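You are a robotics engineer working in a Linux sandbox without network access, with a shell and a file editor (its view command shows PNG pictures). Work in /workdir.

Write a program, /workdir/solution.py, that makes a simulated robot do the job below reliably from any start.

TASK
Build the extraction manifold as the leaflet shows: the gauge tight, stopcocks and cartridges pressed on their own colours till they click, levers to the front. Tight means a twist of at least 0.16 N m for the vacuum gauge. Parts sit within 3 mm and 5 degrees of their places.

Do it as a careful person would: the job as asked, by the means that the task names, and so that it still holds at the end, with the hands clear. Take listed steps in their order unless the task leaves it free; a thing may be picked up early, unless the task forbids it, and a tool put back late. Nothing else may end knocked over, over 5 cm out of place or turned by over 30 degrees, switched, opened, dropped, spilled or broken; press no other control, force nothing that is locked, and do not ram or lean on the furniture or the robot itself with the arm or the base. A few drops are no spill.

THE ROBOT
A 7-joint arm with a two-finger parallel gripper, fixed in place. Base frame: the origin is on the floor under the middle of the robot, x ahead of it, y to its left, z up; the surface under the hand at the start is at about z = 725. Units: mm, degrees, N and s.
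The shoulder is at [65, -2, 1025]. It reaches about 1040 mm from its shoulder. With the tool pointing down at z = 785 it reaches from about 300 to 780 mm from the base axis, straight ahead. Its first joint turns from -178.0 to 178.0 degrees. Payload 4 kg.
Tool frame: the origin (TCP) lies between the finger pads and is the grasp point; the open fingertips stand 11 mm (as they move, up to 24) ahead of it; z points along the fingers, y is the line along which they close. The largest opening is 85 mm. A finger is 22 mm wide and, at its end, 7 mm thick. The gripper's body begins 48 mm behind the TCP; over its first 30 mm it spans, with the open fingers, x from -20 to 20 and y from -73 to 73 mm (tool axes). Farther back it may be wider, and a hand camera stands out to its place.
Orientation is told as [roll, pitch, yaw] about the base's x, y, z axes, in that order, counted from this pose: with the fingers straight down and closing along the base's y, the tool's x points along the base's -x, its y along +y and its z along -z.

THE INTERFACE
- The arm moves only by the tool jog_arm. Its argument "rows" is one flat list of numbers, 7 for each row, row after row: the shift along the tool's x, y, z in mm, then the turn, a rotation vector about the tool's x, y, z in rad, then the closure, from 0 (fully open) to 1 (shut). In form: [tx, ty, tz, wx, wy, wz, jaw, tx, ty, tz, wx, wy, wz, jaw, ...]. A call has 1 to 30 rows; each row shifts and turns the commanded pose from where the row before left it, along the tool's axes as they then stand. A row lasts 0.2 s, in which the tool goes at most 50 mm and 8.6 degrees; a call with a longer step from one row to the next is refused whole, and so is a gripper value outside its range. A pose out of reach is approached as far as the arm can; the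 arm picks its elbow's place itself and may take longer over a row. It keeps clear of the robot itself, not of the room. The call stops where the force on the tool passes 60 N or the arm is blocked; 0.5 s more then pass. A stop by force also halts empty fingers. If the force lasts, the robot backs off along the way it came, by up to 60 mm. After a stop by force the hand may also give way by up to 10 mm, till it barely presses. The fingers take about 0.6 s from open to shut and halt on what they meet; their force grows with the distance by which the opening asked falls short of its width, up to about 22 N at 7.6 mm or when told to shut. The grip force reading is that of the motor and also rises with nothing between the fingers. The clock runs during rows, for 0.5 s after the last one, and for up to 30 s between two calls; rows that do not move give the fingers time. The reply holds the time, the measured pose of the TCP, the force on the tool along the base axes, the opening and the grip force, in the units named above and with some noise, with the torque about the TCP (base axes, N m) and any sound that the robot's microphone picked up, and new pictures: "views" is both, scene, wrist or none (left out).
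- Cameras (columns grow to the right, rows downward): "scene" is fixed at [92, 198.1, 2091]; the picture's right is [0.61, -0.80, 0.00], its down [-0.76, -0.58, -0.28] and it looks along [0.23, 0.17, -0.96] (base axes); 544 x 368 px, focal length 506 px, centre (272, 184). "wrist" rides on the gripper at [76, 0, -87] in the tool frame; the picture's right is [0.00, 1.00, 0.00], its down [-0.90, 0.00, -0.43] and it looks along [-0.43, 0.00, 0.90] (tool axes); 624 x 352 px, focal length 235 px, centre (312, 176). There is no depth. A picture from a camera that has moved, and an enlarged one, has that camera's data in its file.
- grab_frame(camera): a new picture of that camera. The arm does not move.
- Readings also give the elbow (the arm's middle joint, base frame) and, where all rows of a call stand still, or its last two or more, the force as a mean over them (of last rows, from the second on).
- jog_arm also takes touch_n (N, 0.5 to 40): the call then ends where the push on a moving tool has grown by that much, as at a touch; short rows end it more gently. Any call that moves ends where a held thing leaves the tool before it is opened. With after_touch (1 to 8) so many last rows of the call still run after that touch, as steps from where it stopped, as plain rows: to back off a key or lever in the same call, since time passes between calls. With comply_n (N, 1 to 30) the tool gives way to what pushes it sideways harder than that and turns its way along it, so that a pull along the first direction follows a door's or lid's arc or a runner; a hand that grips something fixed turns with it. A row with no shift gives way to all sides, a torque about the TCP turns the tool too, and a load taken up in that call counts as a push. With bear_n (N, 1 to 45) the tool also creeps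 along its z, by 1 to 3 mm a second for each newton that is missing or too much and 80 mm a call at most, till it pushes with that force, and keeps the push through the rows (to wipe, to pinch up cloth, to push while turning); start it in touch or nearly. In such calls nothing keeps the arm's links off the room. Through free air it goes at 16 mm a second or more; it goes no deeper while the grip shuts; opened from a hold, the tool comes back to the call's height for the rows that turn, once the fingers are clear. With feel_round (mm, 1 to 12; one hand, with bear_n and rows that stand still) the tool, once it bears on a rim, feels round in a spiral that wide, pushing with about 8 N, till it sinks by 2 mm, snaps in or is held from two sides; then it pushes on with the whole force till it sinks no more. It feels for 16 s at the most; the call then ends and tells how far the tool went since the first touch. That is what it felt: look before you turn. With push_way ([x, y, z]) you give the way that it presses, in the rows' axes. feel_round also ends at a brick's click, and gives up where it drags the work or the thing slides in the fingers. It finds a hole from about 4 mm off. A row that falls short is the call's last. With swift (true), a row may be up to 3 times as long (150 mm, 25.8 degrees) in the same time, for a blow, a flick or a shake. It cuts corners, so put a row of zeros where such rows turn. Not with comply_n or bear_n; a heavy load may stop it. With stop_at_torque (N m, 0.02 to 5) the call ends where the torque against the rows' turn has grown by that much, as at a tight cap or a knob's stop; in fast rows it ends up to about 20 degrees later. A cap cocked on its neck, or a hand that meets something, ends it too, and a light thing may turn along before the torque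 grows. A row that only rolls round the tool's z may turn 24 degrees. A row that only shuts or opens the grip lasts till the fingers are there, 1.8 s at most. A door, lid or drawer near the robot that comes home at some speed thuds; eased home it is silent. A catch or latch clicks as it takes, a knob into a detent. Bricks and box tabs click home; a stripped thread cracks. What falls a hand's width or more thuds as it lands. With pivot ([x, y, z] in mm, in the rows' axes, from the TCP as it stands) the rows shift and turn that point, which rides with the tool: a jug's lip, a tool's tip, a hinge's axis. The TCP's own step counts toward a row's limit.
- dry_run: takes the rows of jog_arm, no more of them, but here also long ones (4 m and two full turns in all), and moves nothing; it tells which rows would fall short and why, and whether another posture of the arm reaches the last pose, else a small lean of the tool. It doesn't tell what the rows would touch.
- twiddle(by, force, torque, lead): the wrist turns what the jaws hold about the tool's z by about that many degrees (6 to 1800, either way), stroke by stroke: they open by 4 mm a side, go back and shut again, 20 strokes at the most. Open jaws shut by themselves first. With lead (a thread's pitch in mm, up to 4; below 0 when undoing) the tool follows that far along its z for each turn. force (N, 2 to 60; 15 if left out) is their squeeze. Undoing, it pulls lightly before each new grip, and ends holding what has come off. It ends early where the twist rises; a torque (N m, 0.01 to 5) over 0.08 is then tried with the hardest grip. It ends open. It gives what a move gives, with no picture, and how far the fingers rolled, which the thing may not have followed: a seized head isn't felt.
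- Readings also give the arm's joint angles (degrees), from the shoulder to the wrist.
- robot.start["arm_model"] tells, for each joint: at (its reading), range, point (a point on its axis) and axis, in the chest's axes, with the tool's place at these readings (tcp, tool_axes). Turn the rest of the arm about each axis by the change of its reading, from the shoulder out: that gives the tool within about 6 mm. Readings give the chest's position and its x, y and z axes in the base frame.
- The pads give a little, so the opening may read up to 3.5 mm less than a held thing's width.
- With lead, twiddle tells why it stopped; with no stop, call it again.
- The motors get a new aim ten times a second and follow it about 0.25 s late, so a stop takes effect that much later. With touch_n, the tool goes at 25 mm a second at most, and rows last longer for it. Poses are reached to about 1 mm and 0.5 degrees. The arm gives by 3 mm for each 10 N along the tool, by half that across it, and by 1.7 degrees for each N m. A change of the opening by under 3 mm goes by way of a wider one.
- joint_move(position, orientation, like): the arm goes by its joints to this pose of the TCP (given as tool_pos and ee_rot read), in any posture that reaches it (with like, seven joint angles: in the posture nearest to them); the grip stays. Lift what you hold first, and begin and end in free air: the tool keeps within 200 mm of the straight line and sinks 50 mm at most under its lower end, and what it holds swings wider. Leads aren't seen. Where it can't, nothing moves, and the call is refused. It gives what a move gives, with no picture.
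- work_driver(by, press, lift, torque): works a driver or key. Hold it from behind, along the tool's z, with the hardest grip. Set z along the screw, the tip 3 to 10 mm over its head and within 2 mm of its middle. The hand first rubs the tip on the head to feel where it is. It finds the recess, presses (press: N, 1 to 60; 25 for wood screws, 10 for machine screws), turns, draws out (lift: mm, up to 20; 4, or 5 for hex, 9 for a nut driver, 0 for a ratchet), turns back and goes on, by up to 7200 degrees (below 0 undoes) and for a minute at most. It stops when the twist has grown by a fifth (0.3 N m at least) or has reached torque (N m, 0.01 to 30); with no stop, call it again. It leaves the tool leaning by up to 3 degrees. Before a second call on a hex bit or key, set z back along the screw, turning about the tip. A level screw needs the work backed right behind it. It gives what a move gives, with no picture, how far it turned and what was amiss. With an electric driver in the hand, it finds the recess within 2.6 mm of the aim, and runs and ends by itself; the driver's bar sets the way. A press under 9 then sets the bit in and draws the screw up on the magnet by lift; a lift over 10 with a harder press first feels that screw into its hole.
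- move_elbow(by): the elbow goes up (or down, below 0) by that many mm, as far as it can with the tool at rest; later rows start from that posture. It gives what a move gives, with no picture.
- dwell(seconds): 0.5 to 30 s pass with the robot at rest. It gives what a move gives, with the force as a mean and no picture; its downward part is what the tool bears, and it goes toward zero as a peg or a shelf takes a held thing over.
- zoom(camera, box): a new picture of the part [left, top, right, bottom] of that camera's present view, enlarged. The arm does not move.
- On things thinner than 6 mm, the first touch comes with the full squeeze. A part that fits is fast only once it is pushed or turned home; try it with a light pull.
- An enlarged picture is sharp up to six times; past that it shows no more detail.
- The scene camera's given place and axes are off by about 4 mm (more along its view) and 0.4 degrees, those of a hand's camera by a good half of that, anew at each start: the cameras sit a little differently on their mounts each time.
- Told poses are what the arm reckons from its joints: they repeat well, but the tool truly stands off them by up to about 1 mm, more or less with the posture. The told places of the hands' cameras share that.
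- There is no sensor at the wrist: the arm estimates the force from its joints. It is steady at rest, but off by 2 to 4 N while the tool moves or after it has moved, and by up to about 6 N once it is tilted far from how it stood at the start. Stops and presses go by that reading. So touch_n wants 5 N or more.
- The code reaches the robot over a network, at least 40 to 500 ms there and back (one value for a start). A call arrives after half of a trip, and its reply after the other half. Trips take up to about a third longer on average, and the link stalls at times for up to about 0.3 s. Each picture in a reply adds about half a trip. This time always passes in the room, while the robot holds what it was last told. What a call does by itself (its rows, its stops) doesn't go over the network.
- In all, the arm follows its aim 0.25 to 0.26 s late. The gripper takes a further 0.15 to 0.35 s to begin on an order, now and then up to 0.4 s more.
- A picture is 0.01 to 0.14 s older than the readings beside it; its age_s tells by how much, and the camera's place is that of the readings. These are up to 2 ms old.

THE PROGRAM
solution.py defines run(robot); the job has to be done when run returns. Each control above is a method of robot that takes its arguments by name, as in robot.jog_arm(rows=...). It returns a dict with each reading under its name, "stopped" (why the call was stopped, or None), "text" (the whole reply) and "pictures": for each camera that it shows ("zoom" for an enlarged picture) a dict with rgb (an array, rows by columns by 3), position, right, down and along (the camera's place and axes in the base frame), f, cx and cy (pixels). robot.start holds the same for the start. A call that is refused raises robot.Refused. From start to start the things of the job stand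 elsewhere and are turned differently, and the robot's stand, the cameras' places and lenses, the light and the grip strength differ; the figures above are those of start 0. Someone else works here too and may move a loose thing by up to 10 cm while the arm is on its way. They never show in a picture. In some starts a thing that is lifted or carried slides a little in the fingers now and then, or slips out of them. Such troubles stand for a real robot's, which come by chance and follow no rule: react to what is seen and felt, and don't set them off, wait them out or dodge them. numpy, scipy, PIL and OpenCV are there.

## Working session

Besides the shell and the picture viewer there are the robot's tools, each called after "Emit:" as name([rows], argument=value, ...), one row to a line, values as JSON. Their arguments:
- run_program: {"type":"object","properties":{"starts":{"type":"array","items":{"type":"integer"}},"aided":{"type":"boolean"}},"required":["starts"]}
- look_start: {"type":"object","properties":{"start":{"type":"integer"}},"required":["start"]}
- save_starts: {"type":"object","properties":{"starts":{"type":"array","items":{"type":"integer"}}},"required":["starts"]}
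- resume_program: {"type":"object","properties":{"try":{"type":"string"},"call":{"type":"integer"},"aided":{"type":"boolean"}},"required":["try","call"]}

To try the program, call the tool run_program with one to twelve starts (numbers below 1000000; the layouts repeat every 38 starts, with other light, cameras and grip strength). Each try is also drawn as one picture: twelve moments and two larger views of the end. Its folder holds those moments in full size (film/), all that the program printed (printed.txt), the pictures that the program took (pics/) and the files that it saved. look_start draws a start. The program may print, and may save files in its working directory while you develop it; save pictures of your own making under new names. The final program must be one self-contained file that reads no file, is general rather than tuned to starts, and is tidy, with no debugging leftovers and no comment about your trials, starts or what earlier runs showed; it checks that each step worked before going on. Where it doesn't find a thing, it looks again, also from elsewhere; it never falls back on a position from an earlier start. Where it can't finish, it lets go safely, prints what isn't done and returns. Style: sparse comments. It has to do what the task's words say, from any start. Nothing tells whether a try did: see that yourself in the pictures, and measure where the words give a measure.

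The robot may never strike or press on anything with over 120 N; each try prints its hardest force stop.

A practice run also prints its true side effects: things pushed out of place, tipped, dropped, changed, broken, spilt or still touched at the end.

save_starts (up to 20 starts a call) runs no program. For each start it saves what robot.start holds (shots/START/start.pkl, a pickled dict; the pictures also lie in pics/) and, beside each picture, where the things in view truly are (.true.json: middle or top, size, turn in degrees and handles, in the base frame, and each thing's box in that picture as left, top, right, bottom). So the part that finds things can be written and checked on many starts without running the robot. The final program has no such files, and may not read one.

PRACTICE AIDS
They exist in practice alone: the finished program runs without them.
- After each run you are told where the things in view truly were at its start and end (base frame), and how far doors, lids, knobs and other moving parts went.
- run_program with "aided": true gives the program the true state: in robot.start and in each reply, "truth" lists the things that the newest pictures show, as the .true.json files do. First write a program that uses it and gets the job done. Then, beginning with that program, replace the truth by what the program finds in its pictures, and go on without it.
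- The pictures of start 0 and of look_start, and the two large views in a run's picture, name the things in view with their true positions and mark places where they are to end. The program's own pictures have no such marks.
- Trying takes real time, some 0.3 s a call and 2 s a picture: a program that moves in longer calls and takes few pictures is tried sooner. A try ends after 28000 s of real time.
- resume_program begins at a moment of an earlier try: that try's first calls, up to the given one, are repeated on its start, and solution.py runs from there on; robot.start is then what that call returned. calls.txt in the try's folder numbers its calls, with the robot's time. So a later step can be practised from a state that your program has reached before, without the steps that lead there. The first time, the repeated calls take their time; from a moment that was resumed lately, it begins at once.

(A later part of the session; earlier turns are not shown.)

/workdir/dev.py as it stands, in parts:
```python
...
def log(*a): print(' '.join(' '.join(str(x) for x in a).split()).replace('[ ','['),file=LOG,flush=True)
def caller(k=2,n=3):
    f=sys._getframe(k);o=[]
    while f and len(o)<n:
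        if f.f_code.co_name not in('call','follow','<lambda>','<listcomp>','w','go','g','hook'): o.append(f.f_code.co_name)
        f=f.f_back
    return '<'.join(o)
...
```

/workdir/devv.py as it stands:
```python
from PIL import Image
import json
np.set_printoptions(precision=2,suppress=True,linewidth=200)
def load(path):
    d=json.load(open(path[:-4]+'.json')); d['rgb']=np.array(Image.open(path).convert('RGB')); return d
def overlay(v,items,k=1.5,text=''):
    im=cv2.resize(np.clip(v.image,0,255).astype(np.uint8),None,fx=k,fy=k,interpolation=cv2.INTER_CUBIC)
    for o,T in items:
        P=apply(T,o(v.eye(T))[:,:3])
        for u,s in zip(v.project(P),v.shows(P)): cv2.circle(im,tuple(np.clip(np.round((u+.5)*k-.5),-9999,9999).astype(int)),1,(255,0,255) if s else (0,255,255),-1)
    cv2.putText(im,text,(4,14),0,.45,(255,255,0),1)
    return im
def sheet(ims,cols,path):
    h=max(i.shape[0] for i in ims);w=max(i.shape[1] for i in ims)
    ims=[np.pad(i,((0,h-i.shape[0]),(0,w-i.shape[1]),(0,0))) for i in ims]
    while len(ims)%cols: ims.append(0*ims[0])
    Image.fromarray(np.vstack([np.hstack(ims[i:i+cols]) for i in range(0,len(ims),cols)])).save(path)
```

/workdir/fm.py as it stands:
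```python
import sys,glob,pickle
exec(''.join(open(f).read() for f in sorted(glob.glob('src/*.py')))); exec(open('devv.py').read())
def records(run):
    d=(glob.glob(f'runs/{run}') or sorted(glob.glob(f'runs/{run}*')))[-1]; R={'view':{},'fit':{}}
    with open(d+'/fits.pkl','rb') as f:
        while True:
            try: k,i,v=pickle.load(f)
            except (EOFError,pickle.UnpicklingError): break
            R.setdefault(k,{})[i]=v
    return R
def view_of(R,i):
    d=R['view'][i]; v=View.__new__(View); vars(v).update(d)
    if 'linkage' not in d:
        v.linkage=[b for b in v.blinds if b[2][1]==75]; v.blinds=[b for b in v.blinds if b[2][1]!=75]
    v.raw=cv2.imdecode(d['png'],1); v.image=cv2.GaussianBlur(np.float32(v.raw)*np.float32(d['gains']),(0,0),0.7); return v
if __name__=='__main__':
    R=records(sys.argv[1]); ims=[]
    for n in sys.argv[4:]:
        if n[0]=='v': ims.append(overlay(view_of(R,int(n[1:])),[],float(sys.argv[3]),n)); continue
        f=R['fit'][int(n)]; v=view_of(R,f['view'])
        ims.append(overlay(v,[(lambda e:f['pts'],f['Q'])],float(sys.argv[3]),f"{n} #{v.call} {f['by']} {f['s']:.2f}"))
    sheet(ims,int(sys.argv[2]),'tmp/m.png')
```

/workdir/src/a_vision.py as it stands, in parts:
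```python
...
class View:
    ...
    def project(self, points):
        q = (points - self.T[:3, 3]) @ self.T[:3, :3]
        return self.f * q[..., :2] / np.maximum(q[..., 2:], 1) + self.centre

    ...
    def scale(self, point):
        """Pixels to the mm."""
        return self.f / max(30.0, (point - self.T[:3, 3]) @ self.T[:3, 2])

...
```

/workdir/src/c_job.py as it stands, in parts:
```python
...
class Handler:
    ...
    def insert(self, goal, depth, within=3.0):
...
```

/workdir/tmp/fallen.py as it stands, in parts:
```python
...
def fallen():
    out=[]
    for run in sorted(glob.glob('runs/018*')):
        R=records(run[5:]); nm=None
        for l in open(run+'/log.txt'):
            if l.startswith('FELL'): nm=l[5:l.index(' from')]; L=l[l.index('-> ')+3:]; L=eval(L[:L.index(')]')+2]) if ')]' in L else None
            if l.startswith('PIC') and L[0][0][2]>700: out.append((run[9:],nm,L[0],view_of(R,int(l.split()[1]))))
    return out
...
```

View /workdir/tmp/m.png

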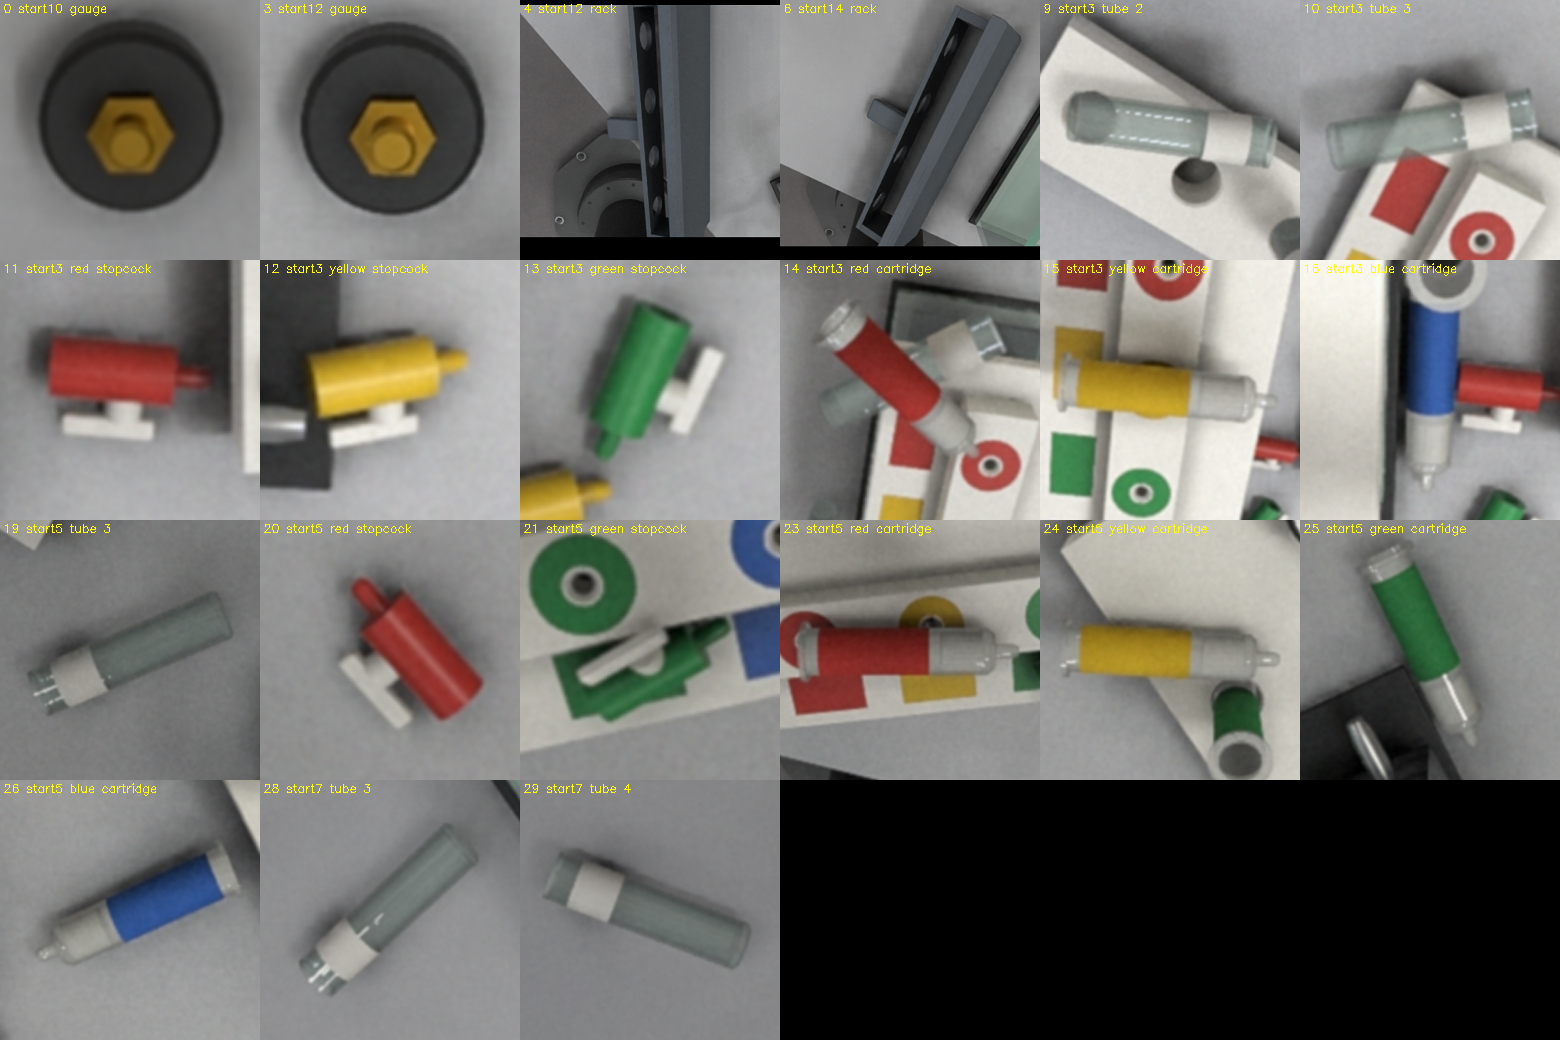

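Emit:
run_program(starts=[41,42,43,45,47,48,50,51], aided=true)

```text
start 41: the program ran to its end; ended at 261 s after 159 calls; force stops 0; side effects: none; picture: runs/022_start41/film.png
truly, at the start (base frame, mm): vacuum tank middle [480.0, 381.0, 771.0], turned -145.0 degrees; grey tube rack middle [92.0, 536.0, 760.0], turned -47.0 degrees; collection tube middle [83.0, 651.0, 763.0], turned -37.0 degrees; collection tube middle [117.0, 626.0, 763.0], turned -37.0 degrees; collection tube middle [151.0, 601.0, 763.0], turned -37.0 degrees; collection tube middle [185.0, 576.0, 763.0], turned -37.0 degrees; manifold lid middle [283.0, 435.0, 739.0], turned -146.0 degrees; red stopcock middle [580.0, 199.0, 762.0], turned -38.0 degrees; red cartridge middle [596.0, 265.0, 763.0], turned -53.0 degrees; yellow stopcock middle [527.0, 269.0, 762.0], turned -73.0 degrees; yellow cartridge middle [646.0, 198.0, 763.0], turned -53.0 degrees; green stopcock middle [606.0, 165.0, 762.0], turned -23.0 degrees; green cartridge middle [570.0, 299.0, 763.0], turned -53.0 degrees; blue stopcock middle [553.0, 234.0, 762.0], turned -63.0 degrees; blue cartridge middle [621.0, 232.0, 763.0], turned -53.0 degrees; vacuum gauge middle [651.0, 281.0, 760.0], turned -53.0 degrees
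truly, at the end (base frame, mm): vacuum tank middle [480.0, 381.0, 771.0], turned -145.0 degrees; grey tube rack middle [82.0, 520.0, 760.0], turned -41.0 degrees; collection tube middle [357.0, 525.0, 758.0], turned -65.0 degrees; collection tube middle [117.0, 626.0, 763.0], turned -37.0 degrees; collection tube middle [282.0, 543.0, 733.0], turned 32.0 degrees; collection tube middle [185.0, 576.0, 763.0], turned -37.0 degrees; manifold lid middle [283.0, 435.0, 739.0], turned -146.0 degrees; red stopcock middle [514.0, 343.0, 732.0], turned -57.0 degrees; red cartridge middle [594.0, 267.0, 763.0], turned -52.0 degrees; yellow stopcock middle [547.0, 323.0, 731.0], turned -62.0 degrees; yellow cartridge middle [602.0, 301.0, 761.0], turned -176.0 degrees; green stopcock middle [605.0, 165.0, 762.0], turned -23.0 degrees; green cartridge middle [539.0, 335.0, 760.0], turned -71.0 degrees; blue stopcock middle [343.0, 294.0, 730.0], turned -63.0 degrees; blue cartridge middle [620.0, 232.0, 763.0], turned -53.0 degrees; vacuum gauge middle [485.0, 308.0, 743.0], turned 114.0 degrees

start 42: the program ran to its end; ended at 223 s after 152 calls; force stops 0; side effects: none; picture: runs/022_start42/film.png
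truly, at the start (base frame, mm): vacuum tank middle [362.0, 492.0, 771.0], turned -170.0 degrees; grey tube rack middle [-4.0, 659.0, 760.0], turned -51.0 degrees; collection tube middle [87.0, 736.0, 763.0], turned -54.0 degrees; collection tube middle [112.0, 702.0, 763.0], turned -54.0 degrees; collection tube middle [136.0, 667.0, 763.0], turned -54.0 degrees; collection tube middle [160.0, 633.0, 763.0], turned -54.0 degrees; manifold lid middle [269.0, 796.0, 739.0], turned -73.0 degrees; red stopcock middle [556.0, 264.0, 762.0], turned -26.0 degrees; red cartridge middle [559.0, 332.0, 763.0], turned -41.0 degrees; yellow stopcock middle [491.0, 322.0, 762.0], turned -61.0 degrees; yellow cartridge middle [621.0, 277.0, 763.0], turned -41.0 degrees; green stopcock middle [589.0, 236.0, 762.0], turned -11.0 degrees; green cartridge middle [527.0, 360.0, 763.0], turned -41.0 degrees; blue stopcock middle [523.0, 293.0, 762.0], turned -51.0 degrees; blue cartridge middle [590.0, 304.0, 763.0], turned -41.0 degrees; vacuum gauge middle [610.0, 359.0, 760.0], turned -41.0 degrees
truly, at the end (base frame, mm): vacuum tank middle [362.0, 492.0, 771.0], turned -170.0 degrees; grey tube rack middle [29.0, 645.0, 760.0], turned -63.0 degrees; collection tube middle [87.0, 736.0, 763.0], turned -54.0 degrees; collection tube middle [221.0, 614.0, 758.0], turned -67.0 degrees; collection tube middle [136.0, 668.0, 763.0], turned -54.0 degrees; collection tube middle [296.0, 576.0, 758.0], turned -67.0 degrees; manifold lid middle [269.0, 796.0, 739.0], turned -73.0 degrees; red stopcock middle [454.0, 450.0, 735.0], turned 166.0 degrees; red cartridge middle [558.0, 332.0, 763.0], turned -42.0 degrees; yellow stopcock middle [429.0, 316.0, 730.0], turned -107.0 degrees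; yellow cartridge middle [621.0, 277.0, 763.0], turned -42.0 degrees; green stopcock middle [588.0, 236.0, 762.0], turned -12.0 degrees; green cartridge middle [527.0, 359.0, 763.0], turned 0.0 degrees; blue stopcock middle [358.0, 407.0, 730.0], turned 102.0 degrees; blue cartridge middle [442.0, 349.0, 733.0], turned 102.0 degrees; vacuum gauge middle [419.0, 421.0, 741.0], turned -38.0 degrees

start 43: the program ran to its end; ended at 227 s after 166 calls; force stops 0; side effects: none; picture: runs/022_start43/film.png
truly, at the start (base frame, mm): vacuum tank middle [368.0, 447.0, 771.0], turned -21.0 degrees; grey tube rack middle [17.0, 647.0, 760.0], turned -65.0 degrees; collection tube middle [104.0, 706.0, 763.0], turned -47.0 degrees; collection tube middle [132.0, 676.0, 763.0], turned -47.0 degrees; collection tube middle [161.0, 645.0, 763.0], turned -47.0 degrees; collection tube middle [190.0, 614.0, 763.0], turned -47.0 degrees; manifold lid middle [257.0, 704.0, 739.0], turned -31.0 degrees; red stopcock middle [663.0, 246.0, 762.0], turned -9.0 degrees; red cartridge middle [645.0, 312.0, 763.0], turned -24.0 degrees; yellow stopcock middle [583.0, 281.0, 762.0], turned -44.0 degrees; yellow cartridge middle [721.0, 278.0, 763.0], turned -24.0 degrees; green stopcock middle [703.0, 229.0, 762.0], turned 6.0 degrees; green cartridge middle [606.0, 328.0, 763.0], turned -24.0 degrees; blue stopcock middle [623.0, 264.0, 762.0], turned -34.0 degrees; blue cartridge middle [683.0, 295.0, 763.0], turned -24.0 degrees; vacuum gauge middle [686.0, 352.0, 760.0], turned -24.0 degrees
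truly, at the end (base frame, mm): vacuum tank middle [368.0, 447.0, 771.0], turned -21.0 degrees; grey tube rack middle [166.0, 562.0, 776.0], turned -46.0 degrees; collection tube middle [212.0, 491.0, 733.0], turned -33.0 degrees; collection tube middle [133.0, 677.0, 763.0], turned -46.0 degrees; collection tube middle [96.0, 593.0, 733.0], turned 150.0 degrees; collection tube middle [192.0, 616.0, 763.0], turned -46.0 degrees; manifold lid middle [257.0, 704.0, 739.0], turned -31.0 degrees; red stopcock middle [466.0, 309.0, 730.0], turned -49.0 degrees; red cartridge middle [433.0, 407.0, 765.0], turned -43.0 degrees; yellow stopcock middle [340.0, 280.0, 730.0], turned 170.0 degrees; yellow cartridge middle [721.0, 278.0, 763.0], turned -24.0 degrees; green stopcock middle [703.0, 229.0, 762.0], turned 6.0 degrees; green cartridge middle [447.0, 409.0, 801.0], turned -51.0 degrees; blue stopcock middle [438.0, 131.0, 730.0], turned 150.0 degrees; blue cartridge middle [683.0, 295.0, 763.0], turned -24.0 degrees; vacuum gauge middle [569.0, 385.0, 741.0], turned -12.0 degrees

start 45: the program ran to its end; ended at 210 s after 159 calls; force stops 0; side effects: spe cock yellow on the floor; picture: runs/022_start45/film.png
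truly, at the start (base frame, mm): vacuum tank middle [414.0, 436.0, 771.0], turned -82.0 degrees; grey tube rack middle [100.0, 491.0, 760.0], turned -36.0 degrees; collection tube middle [112.0, 605.0, 763.0], turned -46.0 degrees; collection tube middle [141.0, 575.0, 763.0], turned -46.0 degrees; collection tube middle [171.0, 545.0, 763.0], turned -46.0 degrees; collection tube middle [200.0, 515.0, 763.0], turned -46.0 degrees; manifold lid middle [281.0, 716.0, 739.0], turned -129.0 degrees; red stopcock middle [573.0, 160.0, 762.0], turned -10.0 degrees; red cartridge middle [556.0, 226.0, 763.0], turned -25.0 degrees; yellow stopcock middle [495.0, 196.0, 762.0], turned -45.0 degrees; yellow cartridge middle [633.0, 190.0, 763.0], turned -25.0 degrees; green stopcock middle [613.0, 142.0, 762.0], turned 5.0 degrees; green cartridge middle [518.0, 243.0, 763.0], turned -25.0 degrees; blue stopcock middle [533.0, 178.0, 762.0], turned -35.0 degrees; blue cartridge middle [594.0, 208.0, 763.0], turned -25.0 degrees; vacuum gauge middle [598.0, 266.0, 760.0], turned -25.0 degrees
truly, at the end (base frame, mm): vacuum tank middle [414.0, 436.0, 771.0], turned -82.0 degrees; grey tube rack middle [272.0, 521.0, 761.0], turned -64.0 degrees; collection tube middle [112.0, 605.0, 763.0], turned -46.0 degrees; collection tube middle [309.0, 613.0, 733.0], turned 128.0 degrees; collection tube middle [171.0, 545.0, 763.0], turned -51.0 degrees; collection tube middle [344.0, 527.0, 758.0], turned -61.0 degrees; manifold lid middle [281.0, 716.0, 739.0], turned -129.0 degrees; red stopcock middle [573.0, 159.0, 762.0], turned -10.0 degrees; red cartridge middle [564.0, 233.0, 771.0], turned -39.0 degrees; yellow cartridge middle [632.0, 190.0, 763.0], turned -25.0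 degrees; green stopcock middle [501.0, 220.0, 758.0], turned 136.0 degrees; green cartridge middle [516.0, 242.0, 763.0], turned -30.0 degrees; blue stopcock middle [480.0, 285.0, 730.0], turned -13.0 degrees; blue cartridge middle [474.0, 363.0, 737.0], turned 88.0 degrees; vacuum gauge middle [533.0, 264.0, 769.0], turned -166.0 degrees; white fittings stand middle [577.0, 220.0, 739.0], turned -25.0 degrees

start 47: the program ran to its end; ended at 248 s after 148 calls; force stops 0; side effects: spe cock yellow on the floor; picture: runs/022_start47/film.png
truly, at the start (base frame, mm): vacuum tank middle [440.0, 467.0, 771.0], turned -126.0 degrees; grey tube rack middle [91.0, 564.0, 760.0], turned -37.0 degrees; collection tube middle [118.0, 675.0, 763.0], turned -43.0 degrees; collection tube middle [149.0, 646.0, 763.0], turned -43.0 degrees; collection tube middle [180.0, 617.0, 763.0], turned -43.0 degrees; collection tube middle [210.0, 588.0, 763.0], turned -43.0 degrees; manifold lid middle [291.0, 747.0, 739.0], turned 122.0 degrees; red stopcock middle [606.0, 221.0, 762.0], turned 0.0 degrees; red cartridge middle [578.0, 283.0, 763.0], turned -15.0 degrees; yellow stopcock middle [523.0, 243.0, 762.0], turned -35.0 degrees; yellow cartridge middle [659.0, 261.0, 763.0], turned -15.0 degrees; green stopcock middle [648.0, 210.0, 762.0], turned 15.0 degrees; green cartridge middle [538.0, 294.0, 763.0], turned -15.0 degrees; blue stopcock middle [564.0, 232.0, 762.0], turned -25.0 degrees; blue cartridge middle [619.0, 272.0, 763.0], turned -15.0 degrees; vacuum gauge middle [612.0, 330.0, 760.0], turned -15.0 degrees
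truly, at the end (base frame, mm): vacuum tank middle [440.0, 467.0, 771.0], turned -126.0 degrees; grey tube rack middle [270.0, 528.0, 761.0], turned -108.0 degrees; collection tube middle [349.0, 629.0, 733.0], turned -54.0 degrees; collection tube middle [149.0, 646.0, 763.0], turned -43.0 degrees; collection tube middle [206.0, 513.0, 733.0], turned 132.0 degrees; collection tube middle [210.0, 588.0, 763.0], turned -42.0 degrees; manifold lid middle [291.0, 747.0, 739.0], turned 122.0 degrees; red stopcock middle [570.0, 330.0, 758.0], turned -100.0 degrees; red cartridge middle [579.0, 284.0, 763.0], turned -16.0 degrees; yellow cartridge middle [659.0, 262.0, 763.0], turned 39.0 degrees; green stopcock middle [648.0, 210.0, 762.0], turned 15.0 degrees; green cartridge middle [466.0, 373.0, 733.0], turned 5.0 degrees; blue stopcock middle [444.0, 363.0, 730.0], turned -13.0 degrees; blue cartridge middle [619.0, 272.0, 763.0], turned -15.0 degrees; vacuum gauge middle [388.0, 374.0, 783.0], turned 25.0 degrees; white fittings stand middle [599.0, 281.0, 739.0], turned -15.0 degrees

start 48: the program ran to its end; ended at 239 s after 164 calls; force stops 0; side effects: none; picture: runs/022_start48/film.png
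truly, at the start (base frame, mm): vacuum tank middle [340.0, 320.0, 771.0], turned 96.0 degrees; grey tube rack middle [43.0, 484.0, 760.0], turned 155.0 degrees; collection tube middle [154.0, 573.0, 763.0], turned -60.0 degrees; collection tube middle [175.0, 537.0, 763.0], turned -60.0 degrees; collection tube middle [195.0, 500.0, 763.0], turned -60.0 degrees; collection tube middle [216.0, 464.0, 763.0], turned -60.0 degrees; manifold lid middle [271.0, 692.0, 739.0], turned -30.0 degrees; red stopcock middle [606.0, 193.0, 762.0], turned -23.0 degrees; red cartridge middle [605.0, 261.0, 763.0], turned -38.0 degrees; yellow stopcock middle [538.0, 247.0, 762.0], turned -58.0 degrees; yellow cartridge middle [671.0, 209.0, 763.0], turned -38.0 degrees; green stopcock middle [640.0, 167.0, 762.0], turned -8.0 degrees; green cartridge middle [572.0, 287.0, 763.0], turned -38.0 degrees; blue stopcock middle [572.0, 220.0, 762.0], turned -48.0 degrees; blue cartridge middle [638.0, 235.0, 763.0], turned -38.0 degrees; vacuum gauge middle [655.0, 290.0, 760.0], turned -38.0 degrees
truly, at the end (base frame, mm): vacuum tank middle [340.0, 320.0, 771.0], turned 96.0 degrees; grey tube rack middle [111.0, 447.0, 760.0], turned 143.0 degrees; collection tube middle [154.0, 573.0, 763.0], turned -60.0 degrees; collection tube middle [272.0, 390.0, 733.0], turned 23.0 degrees; collection tube middle [195.0, 500.0, 763.0], turned -60.0 degrees; collection tube middle [256.0, 384.0, 758.0], turned -77.0 degrees; manifold lid middle [271.0, 692.0, 739.0], turned -30.0 degrees; red stopcock middle [519.0, 105.0, 742.0], turned 71.0 degrees; red cartridge middle [605.0, 261.0, 763.0], turned -38.0 degrees; yellow stopcock middle [469.0, 137.0, 730.0], turned -173.0 degrees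; yellow cartridge middle [559.0, 236.0, 761.0], turned 70.0 degrees; green stopcock middle [640.0, 167.0, 762.0], turned -8.0 degrees; green cartridge middle [572.0, 289.0, 763.0], turned 86.0 degrees; blue stopcock middle [483.0, 278.0, 730.0], turned 19.0 degrees; blue cartridge middle [638.0, 235.0, 763.0], turned -38.0 degrees; vacuum gauge middle [464.0, 374.0, 745.0], turned 38.0 degrees

start 50: the program ran to its end; ended at 198 s after 148 calls; force stops 0; side effects: spe tube1 on the floor; spe cock yellow on the floor; picture: runs/022_start50/film.png
truly, at the start (base frame, mm): vacuum tank middle [252.0, 441.0, 771.0], turned 35.0 degrees; grey tube rack middle [21.0, 486.0, 760.0], turned -44.0 degrees; collection tube middle [20.0, 647.0, 763.0], turned -41.0 degrees; collection tube middle [51.0, 619.0, 763.0], turned -41.0 degrees; collection tube middle [83.0, 592.0, 763.0], turned -41.0 degrees; collection tube middle [114.0, 564.0, 763.0], turned -41.0 degrees; manifold lid middle [138.0, 763.0, 739.0], turned 71.0 degrees; red stopcock middle [476.0, 51.0, 762.0], turned -32.0 degrees; red cartridge middle [485.0, 119.0, 763.0], turned -47.0 degrees; yellow stopcock middle [417.0, 115.0, 762.0], turned -67.0 degrees; yellow cartridge middle [542.0, 58.0, 763.0], turned -47.0 degrees; green stopcock middle [506.0, 20.0, 762.0], turned -17.0 degrees; green cartridge middle [456.0, 150.0, 763.0], turned -47.0 degrees; blue stopcock middle [446.0, 84.0, 762.0], turned -57.0 degrees; blue cartridge middle [514.0, 88.0, 763.0], turned -47.0 degrees; vacuum gauge middle [539.0, 141.0, 760.0], turned -47.0 degrees
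truly, at the end (base frame, mm): vacuum tank middle [252.0, 441.0, 771.0], turned 35.0 degrees; grey tube rack middle [80.0, 455.0, 763.0], turned -83.0 degrees; collection tube middle [19.0, 648.0, 763.0], turned -37.0 degrees; collection tube middle [84.0, 594.0, 763.0], turned -39.0 degrees; collection tube middle [117.0, 568.0, 763.0], turned -38.0 degrees; manifold lid middle [138.0, 763.0, 739.0], turned 71.0 degrees; red stopcock middle [476.0, 51.0, 762.0], turned -32.0 degrees; red cartridge middle [363.0, 217.0, 733.0], turned -123.0 degrees; yellow cartridge middle [543.0, 58.0, 763.0], turned -47.0 degrees; green stopcock middle [422.0, 24.0, 730.0], turned -113.0 degrees; green cartridge middle [301.0, 359.0, 733.0], turned 38.0 degrees; blue cartridge middle [514.0, 88.0, 763.0], turned -47.0 degrees; vacuum gauge middle [474.0, 262.0, 741.0], turned -34.0 degrees; white tube stand middle [68.0, 608.0, 738.0], turned -39.0 degrees; leaflet middle [494.0, 617.0, 858.0], turned -39.0 degrees

start 51: the program ran to its end; ended at 278 s after 153 calls; force stops 0; side effects: none; picture: runs/022_start51/film.png
truly, at the start (base frame, mm): vacuum tank middle [231.0, 436.0, 771.0], turned -171.0 degrees; grey tube rack middle [-24.0, 532.0, 760.0], turned -40.0 degrees; collection tube middle [88.0, 691.0, 763.0], turned -65.0 degrees; collection tube middle [106.0, 652.0, 763.0], turned -65.0 degrees; collection tube middle [123.0, 614.0, 763.0], turned -65.0 degrees; collection tube middle [141.0, 576.0, 763.0], turned -65.0 degrees; manifold lid middle [231.0, 829.0, 739.0], turned -146.0 degrees; red stopcock middle [423.0, 261.0, 762.0], turned -56.0 degrees; red cartridge middle [459.0, 319.0, 763.0], turned -71.0 degrees;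 yellow stopcock middle [395.0, 343.0, 762.0], turned -91.0 degrees; yellow cartridge middle [486.0, 240.0, 763.0], turned -71.0 degrees; green stopcock middle [438.0, 221.0, 762.0], turned -41.0 degrees; green cartridge middle [445.0, 359.0, 763.0], turned -71.0 degrees; blue stopcock middle [409.0, 303.0, 762.0], turned -81.0 degrees; blue cartridge middle [472.0, 280.0, 763.0], turned -71.0 degrees; vacuum gauge middle [517.0, 317.0, 760.0], turned -71.0 degrees
truly, at the end (base frame, mm): vacuum tank middle [231.0, 436.0, 771.0], turned -171.0 degrees; grey tube rack middle [-12.0, 523.0, 760.0], turned -37.0 degrees; collection tube middle [88.0, 664.0, 759.0], turned -1.0 degrees; collection tube middle [106.0, 653.0, 763.0], turned -66.0 degrees; collection tube middle [124.0, 615.0, 763.0], turned -56.0 degrees; collection tube middle [141.0, 576.0, 763.0], turned -65.0 degrees; manifold lid middle [231.0, 829.0, 739.0], turned -146.0 degrees; red stopcock middle [339.0, 345.0, 730.0], turned 159.0 degrees; red cartridge middle [459.0, 319.0, 763.0], turned -71.0 degrees; yellow stopcock middle [363.0, 373.0, 730.0], turned -89.0 degrees; yellow cartridge middle [488.0, 241.0, 763.0], turned -123.0 degrees; green stopcock middle [438.0, 221.0, 762.0], turned -41.0 degrees; green cartridge middle [221.0, 433.0, 746.0], turned -99.0 degrees; blue stopcock middle [287.0, 337.0, 730.0], turned 129.0 degrees; blue cartridge middle [472.0, 280.0, 763.0], turned -71.0 degrees; vacuum gauge middle [285.0, 378.0, 741.0], turned -39.0 degrees
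```

```bash
cd /workdir && cat > tmp/cases.py <<'E'
import sys,re; sys.path.insert(0,'.')
from fm import *
def cases(pat='022*'):
    out=[]
    for run in sorted(glob.glob('runs/'+pat)):
        R=records(run[5:]); tiles=[]
        for l in open(run+'/log.txt'):
            if l.startswith('TILE'): tiles.append(int(l.split()[1]))
            if l.startswith('CASE'):
                n,t,i,o=eval(l[5:]); out.append(dict(run=run[14:],name=n,c=np.array(t[0]),yaw=t[1],tilt=t[2],R=R,tiles=tiles,scene=i,wrist=o))
    return out
def crop(im,v,c,mm,px=75,k=1):
    u=(v.project(c)+.5)*k-.5; s=v.scale(c)*mm*k
    M=np.array([[px/s,0,px-u[0]*px/s],[0,px/s,px-u[1]*px/s]]); return cv2.warpAffine(im,M,(2*px,2*px),flags=cv2.INTER_CUBIC)
if __name__=='__main__':
    ims=[]
    for i,c in enumerate(cases()):
        if c['tilt']>85 and c['c'][2]<734 and i%3: continue
        for j in [c['scene']]+c['wrist'][:1]:
            v=view_of(c['R'],j); im=crop(np.uint8(v.image.clip(0,255)),v,c['c'],95 if c['name']=='rack' else 42)
            cv2.putText(im,f"{i} z{c['c'][2]-725:.0f} t{c['tilt']}",(3,12),0,.4,(255,255,0),1); ims.append(im)
    sheet(ims,10,'tmp/m.png')
E
python3 tmp/cases.py
```

```text
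(no output)
```

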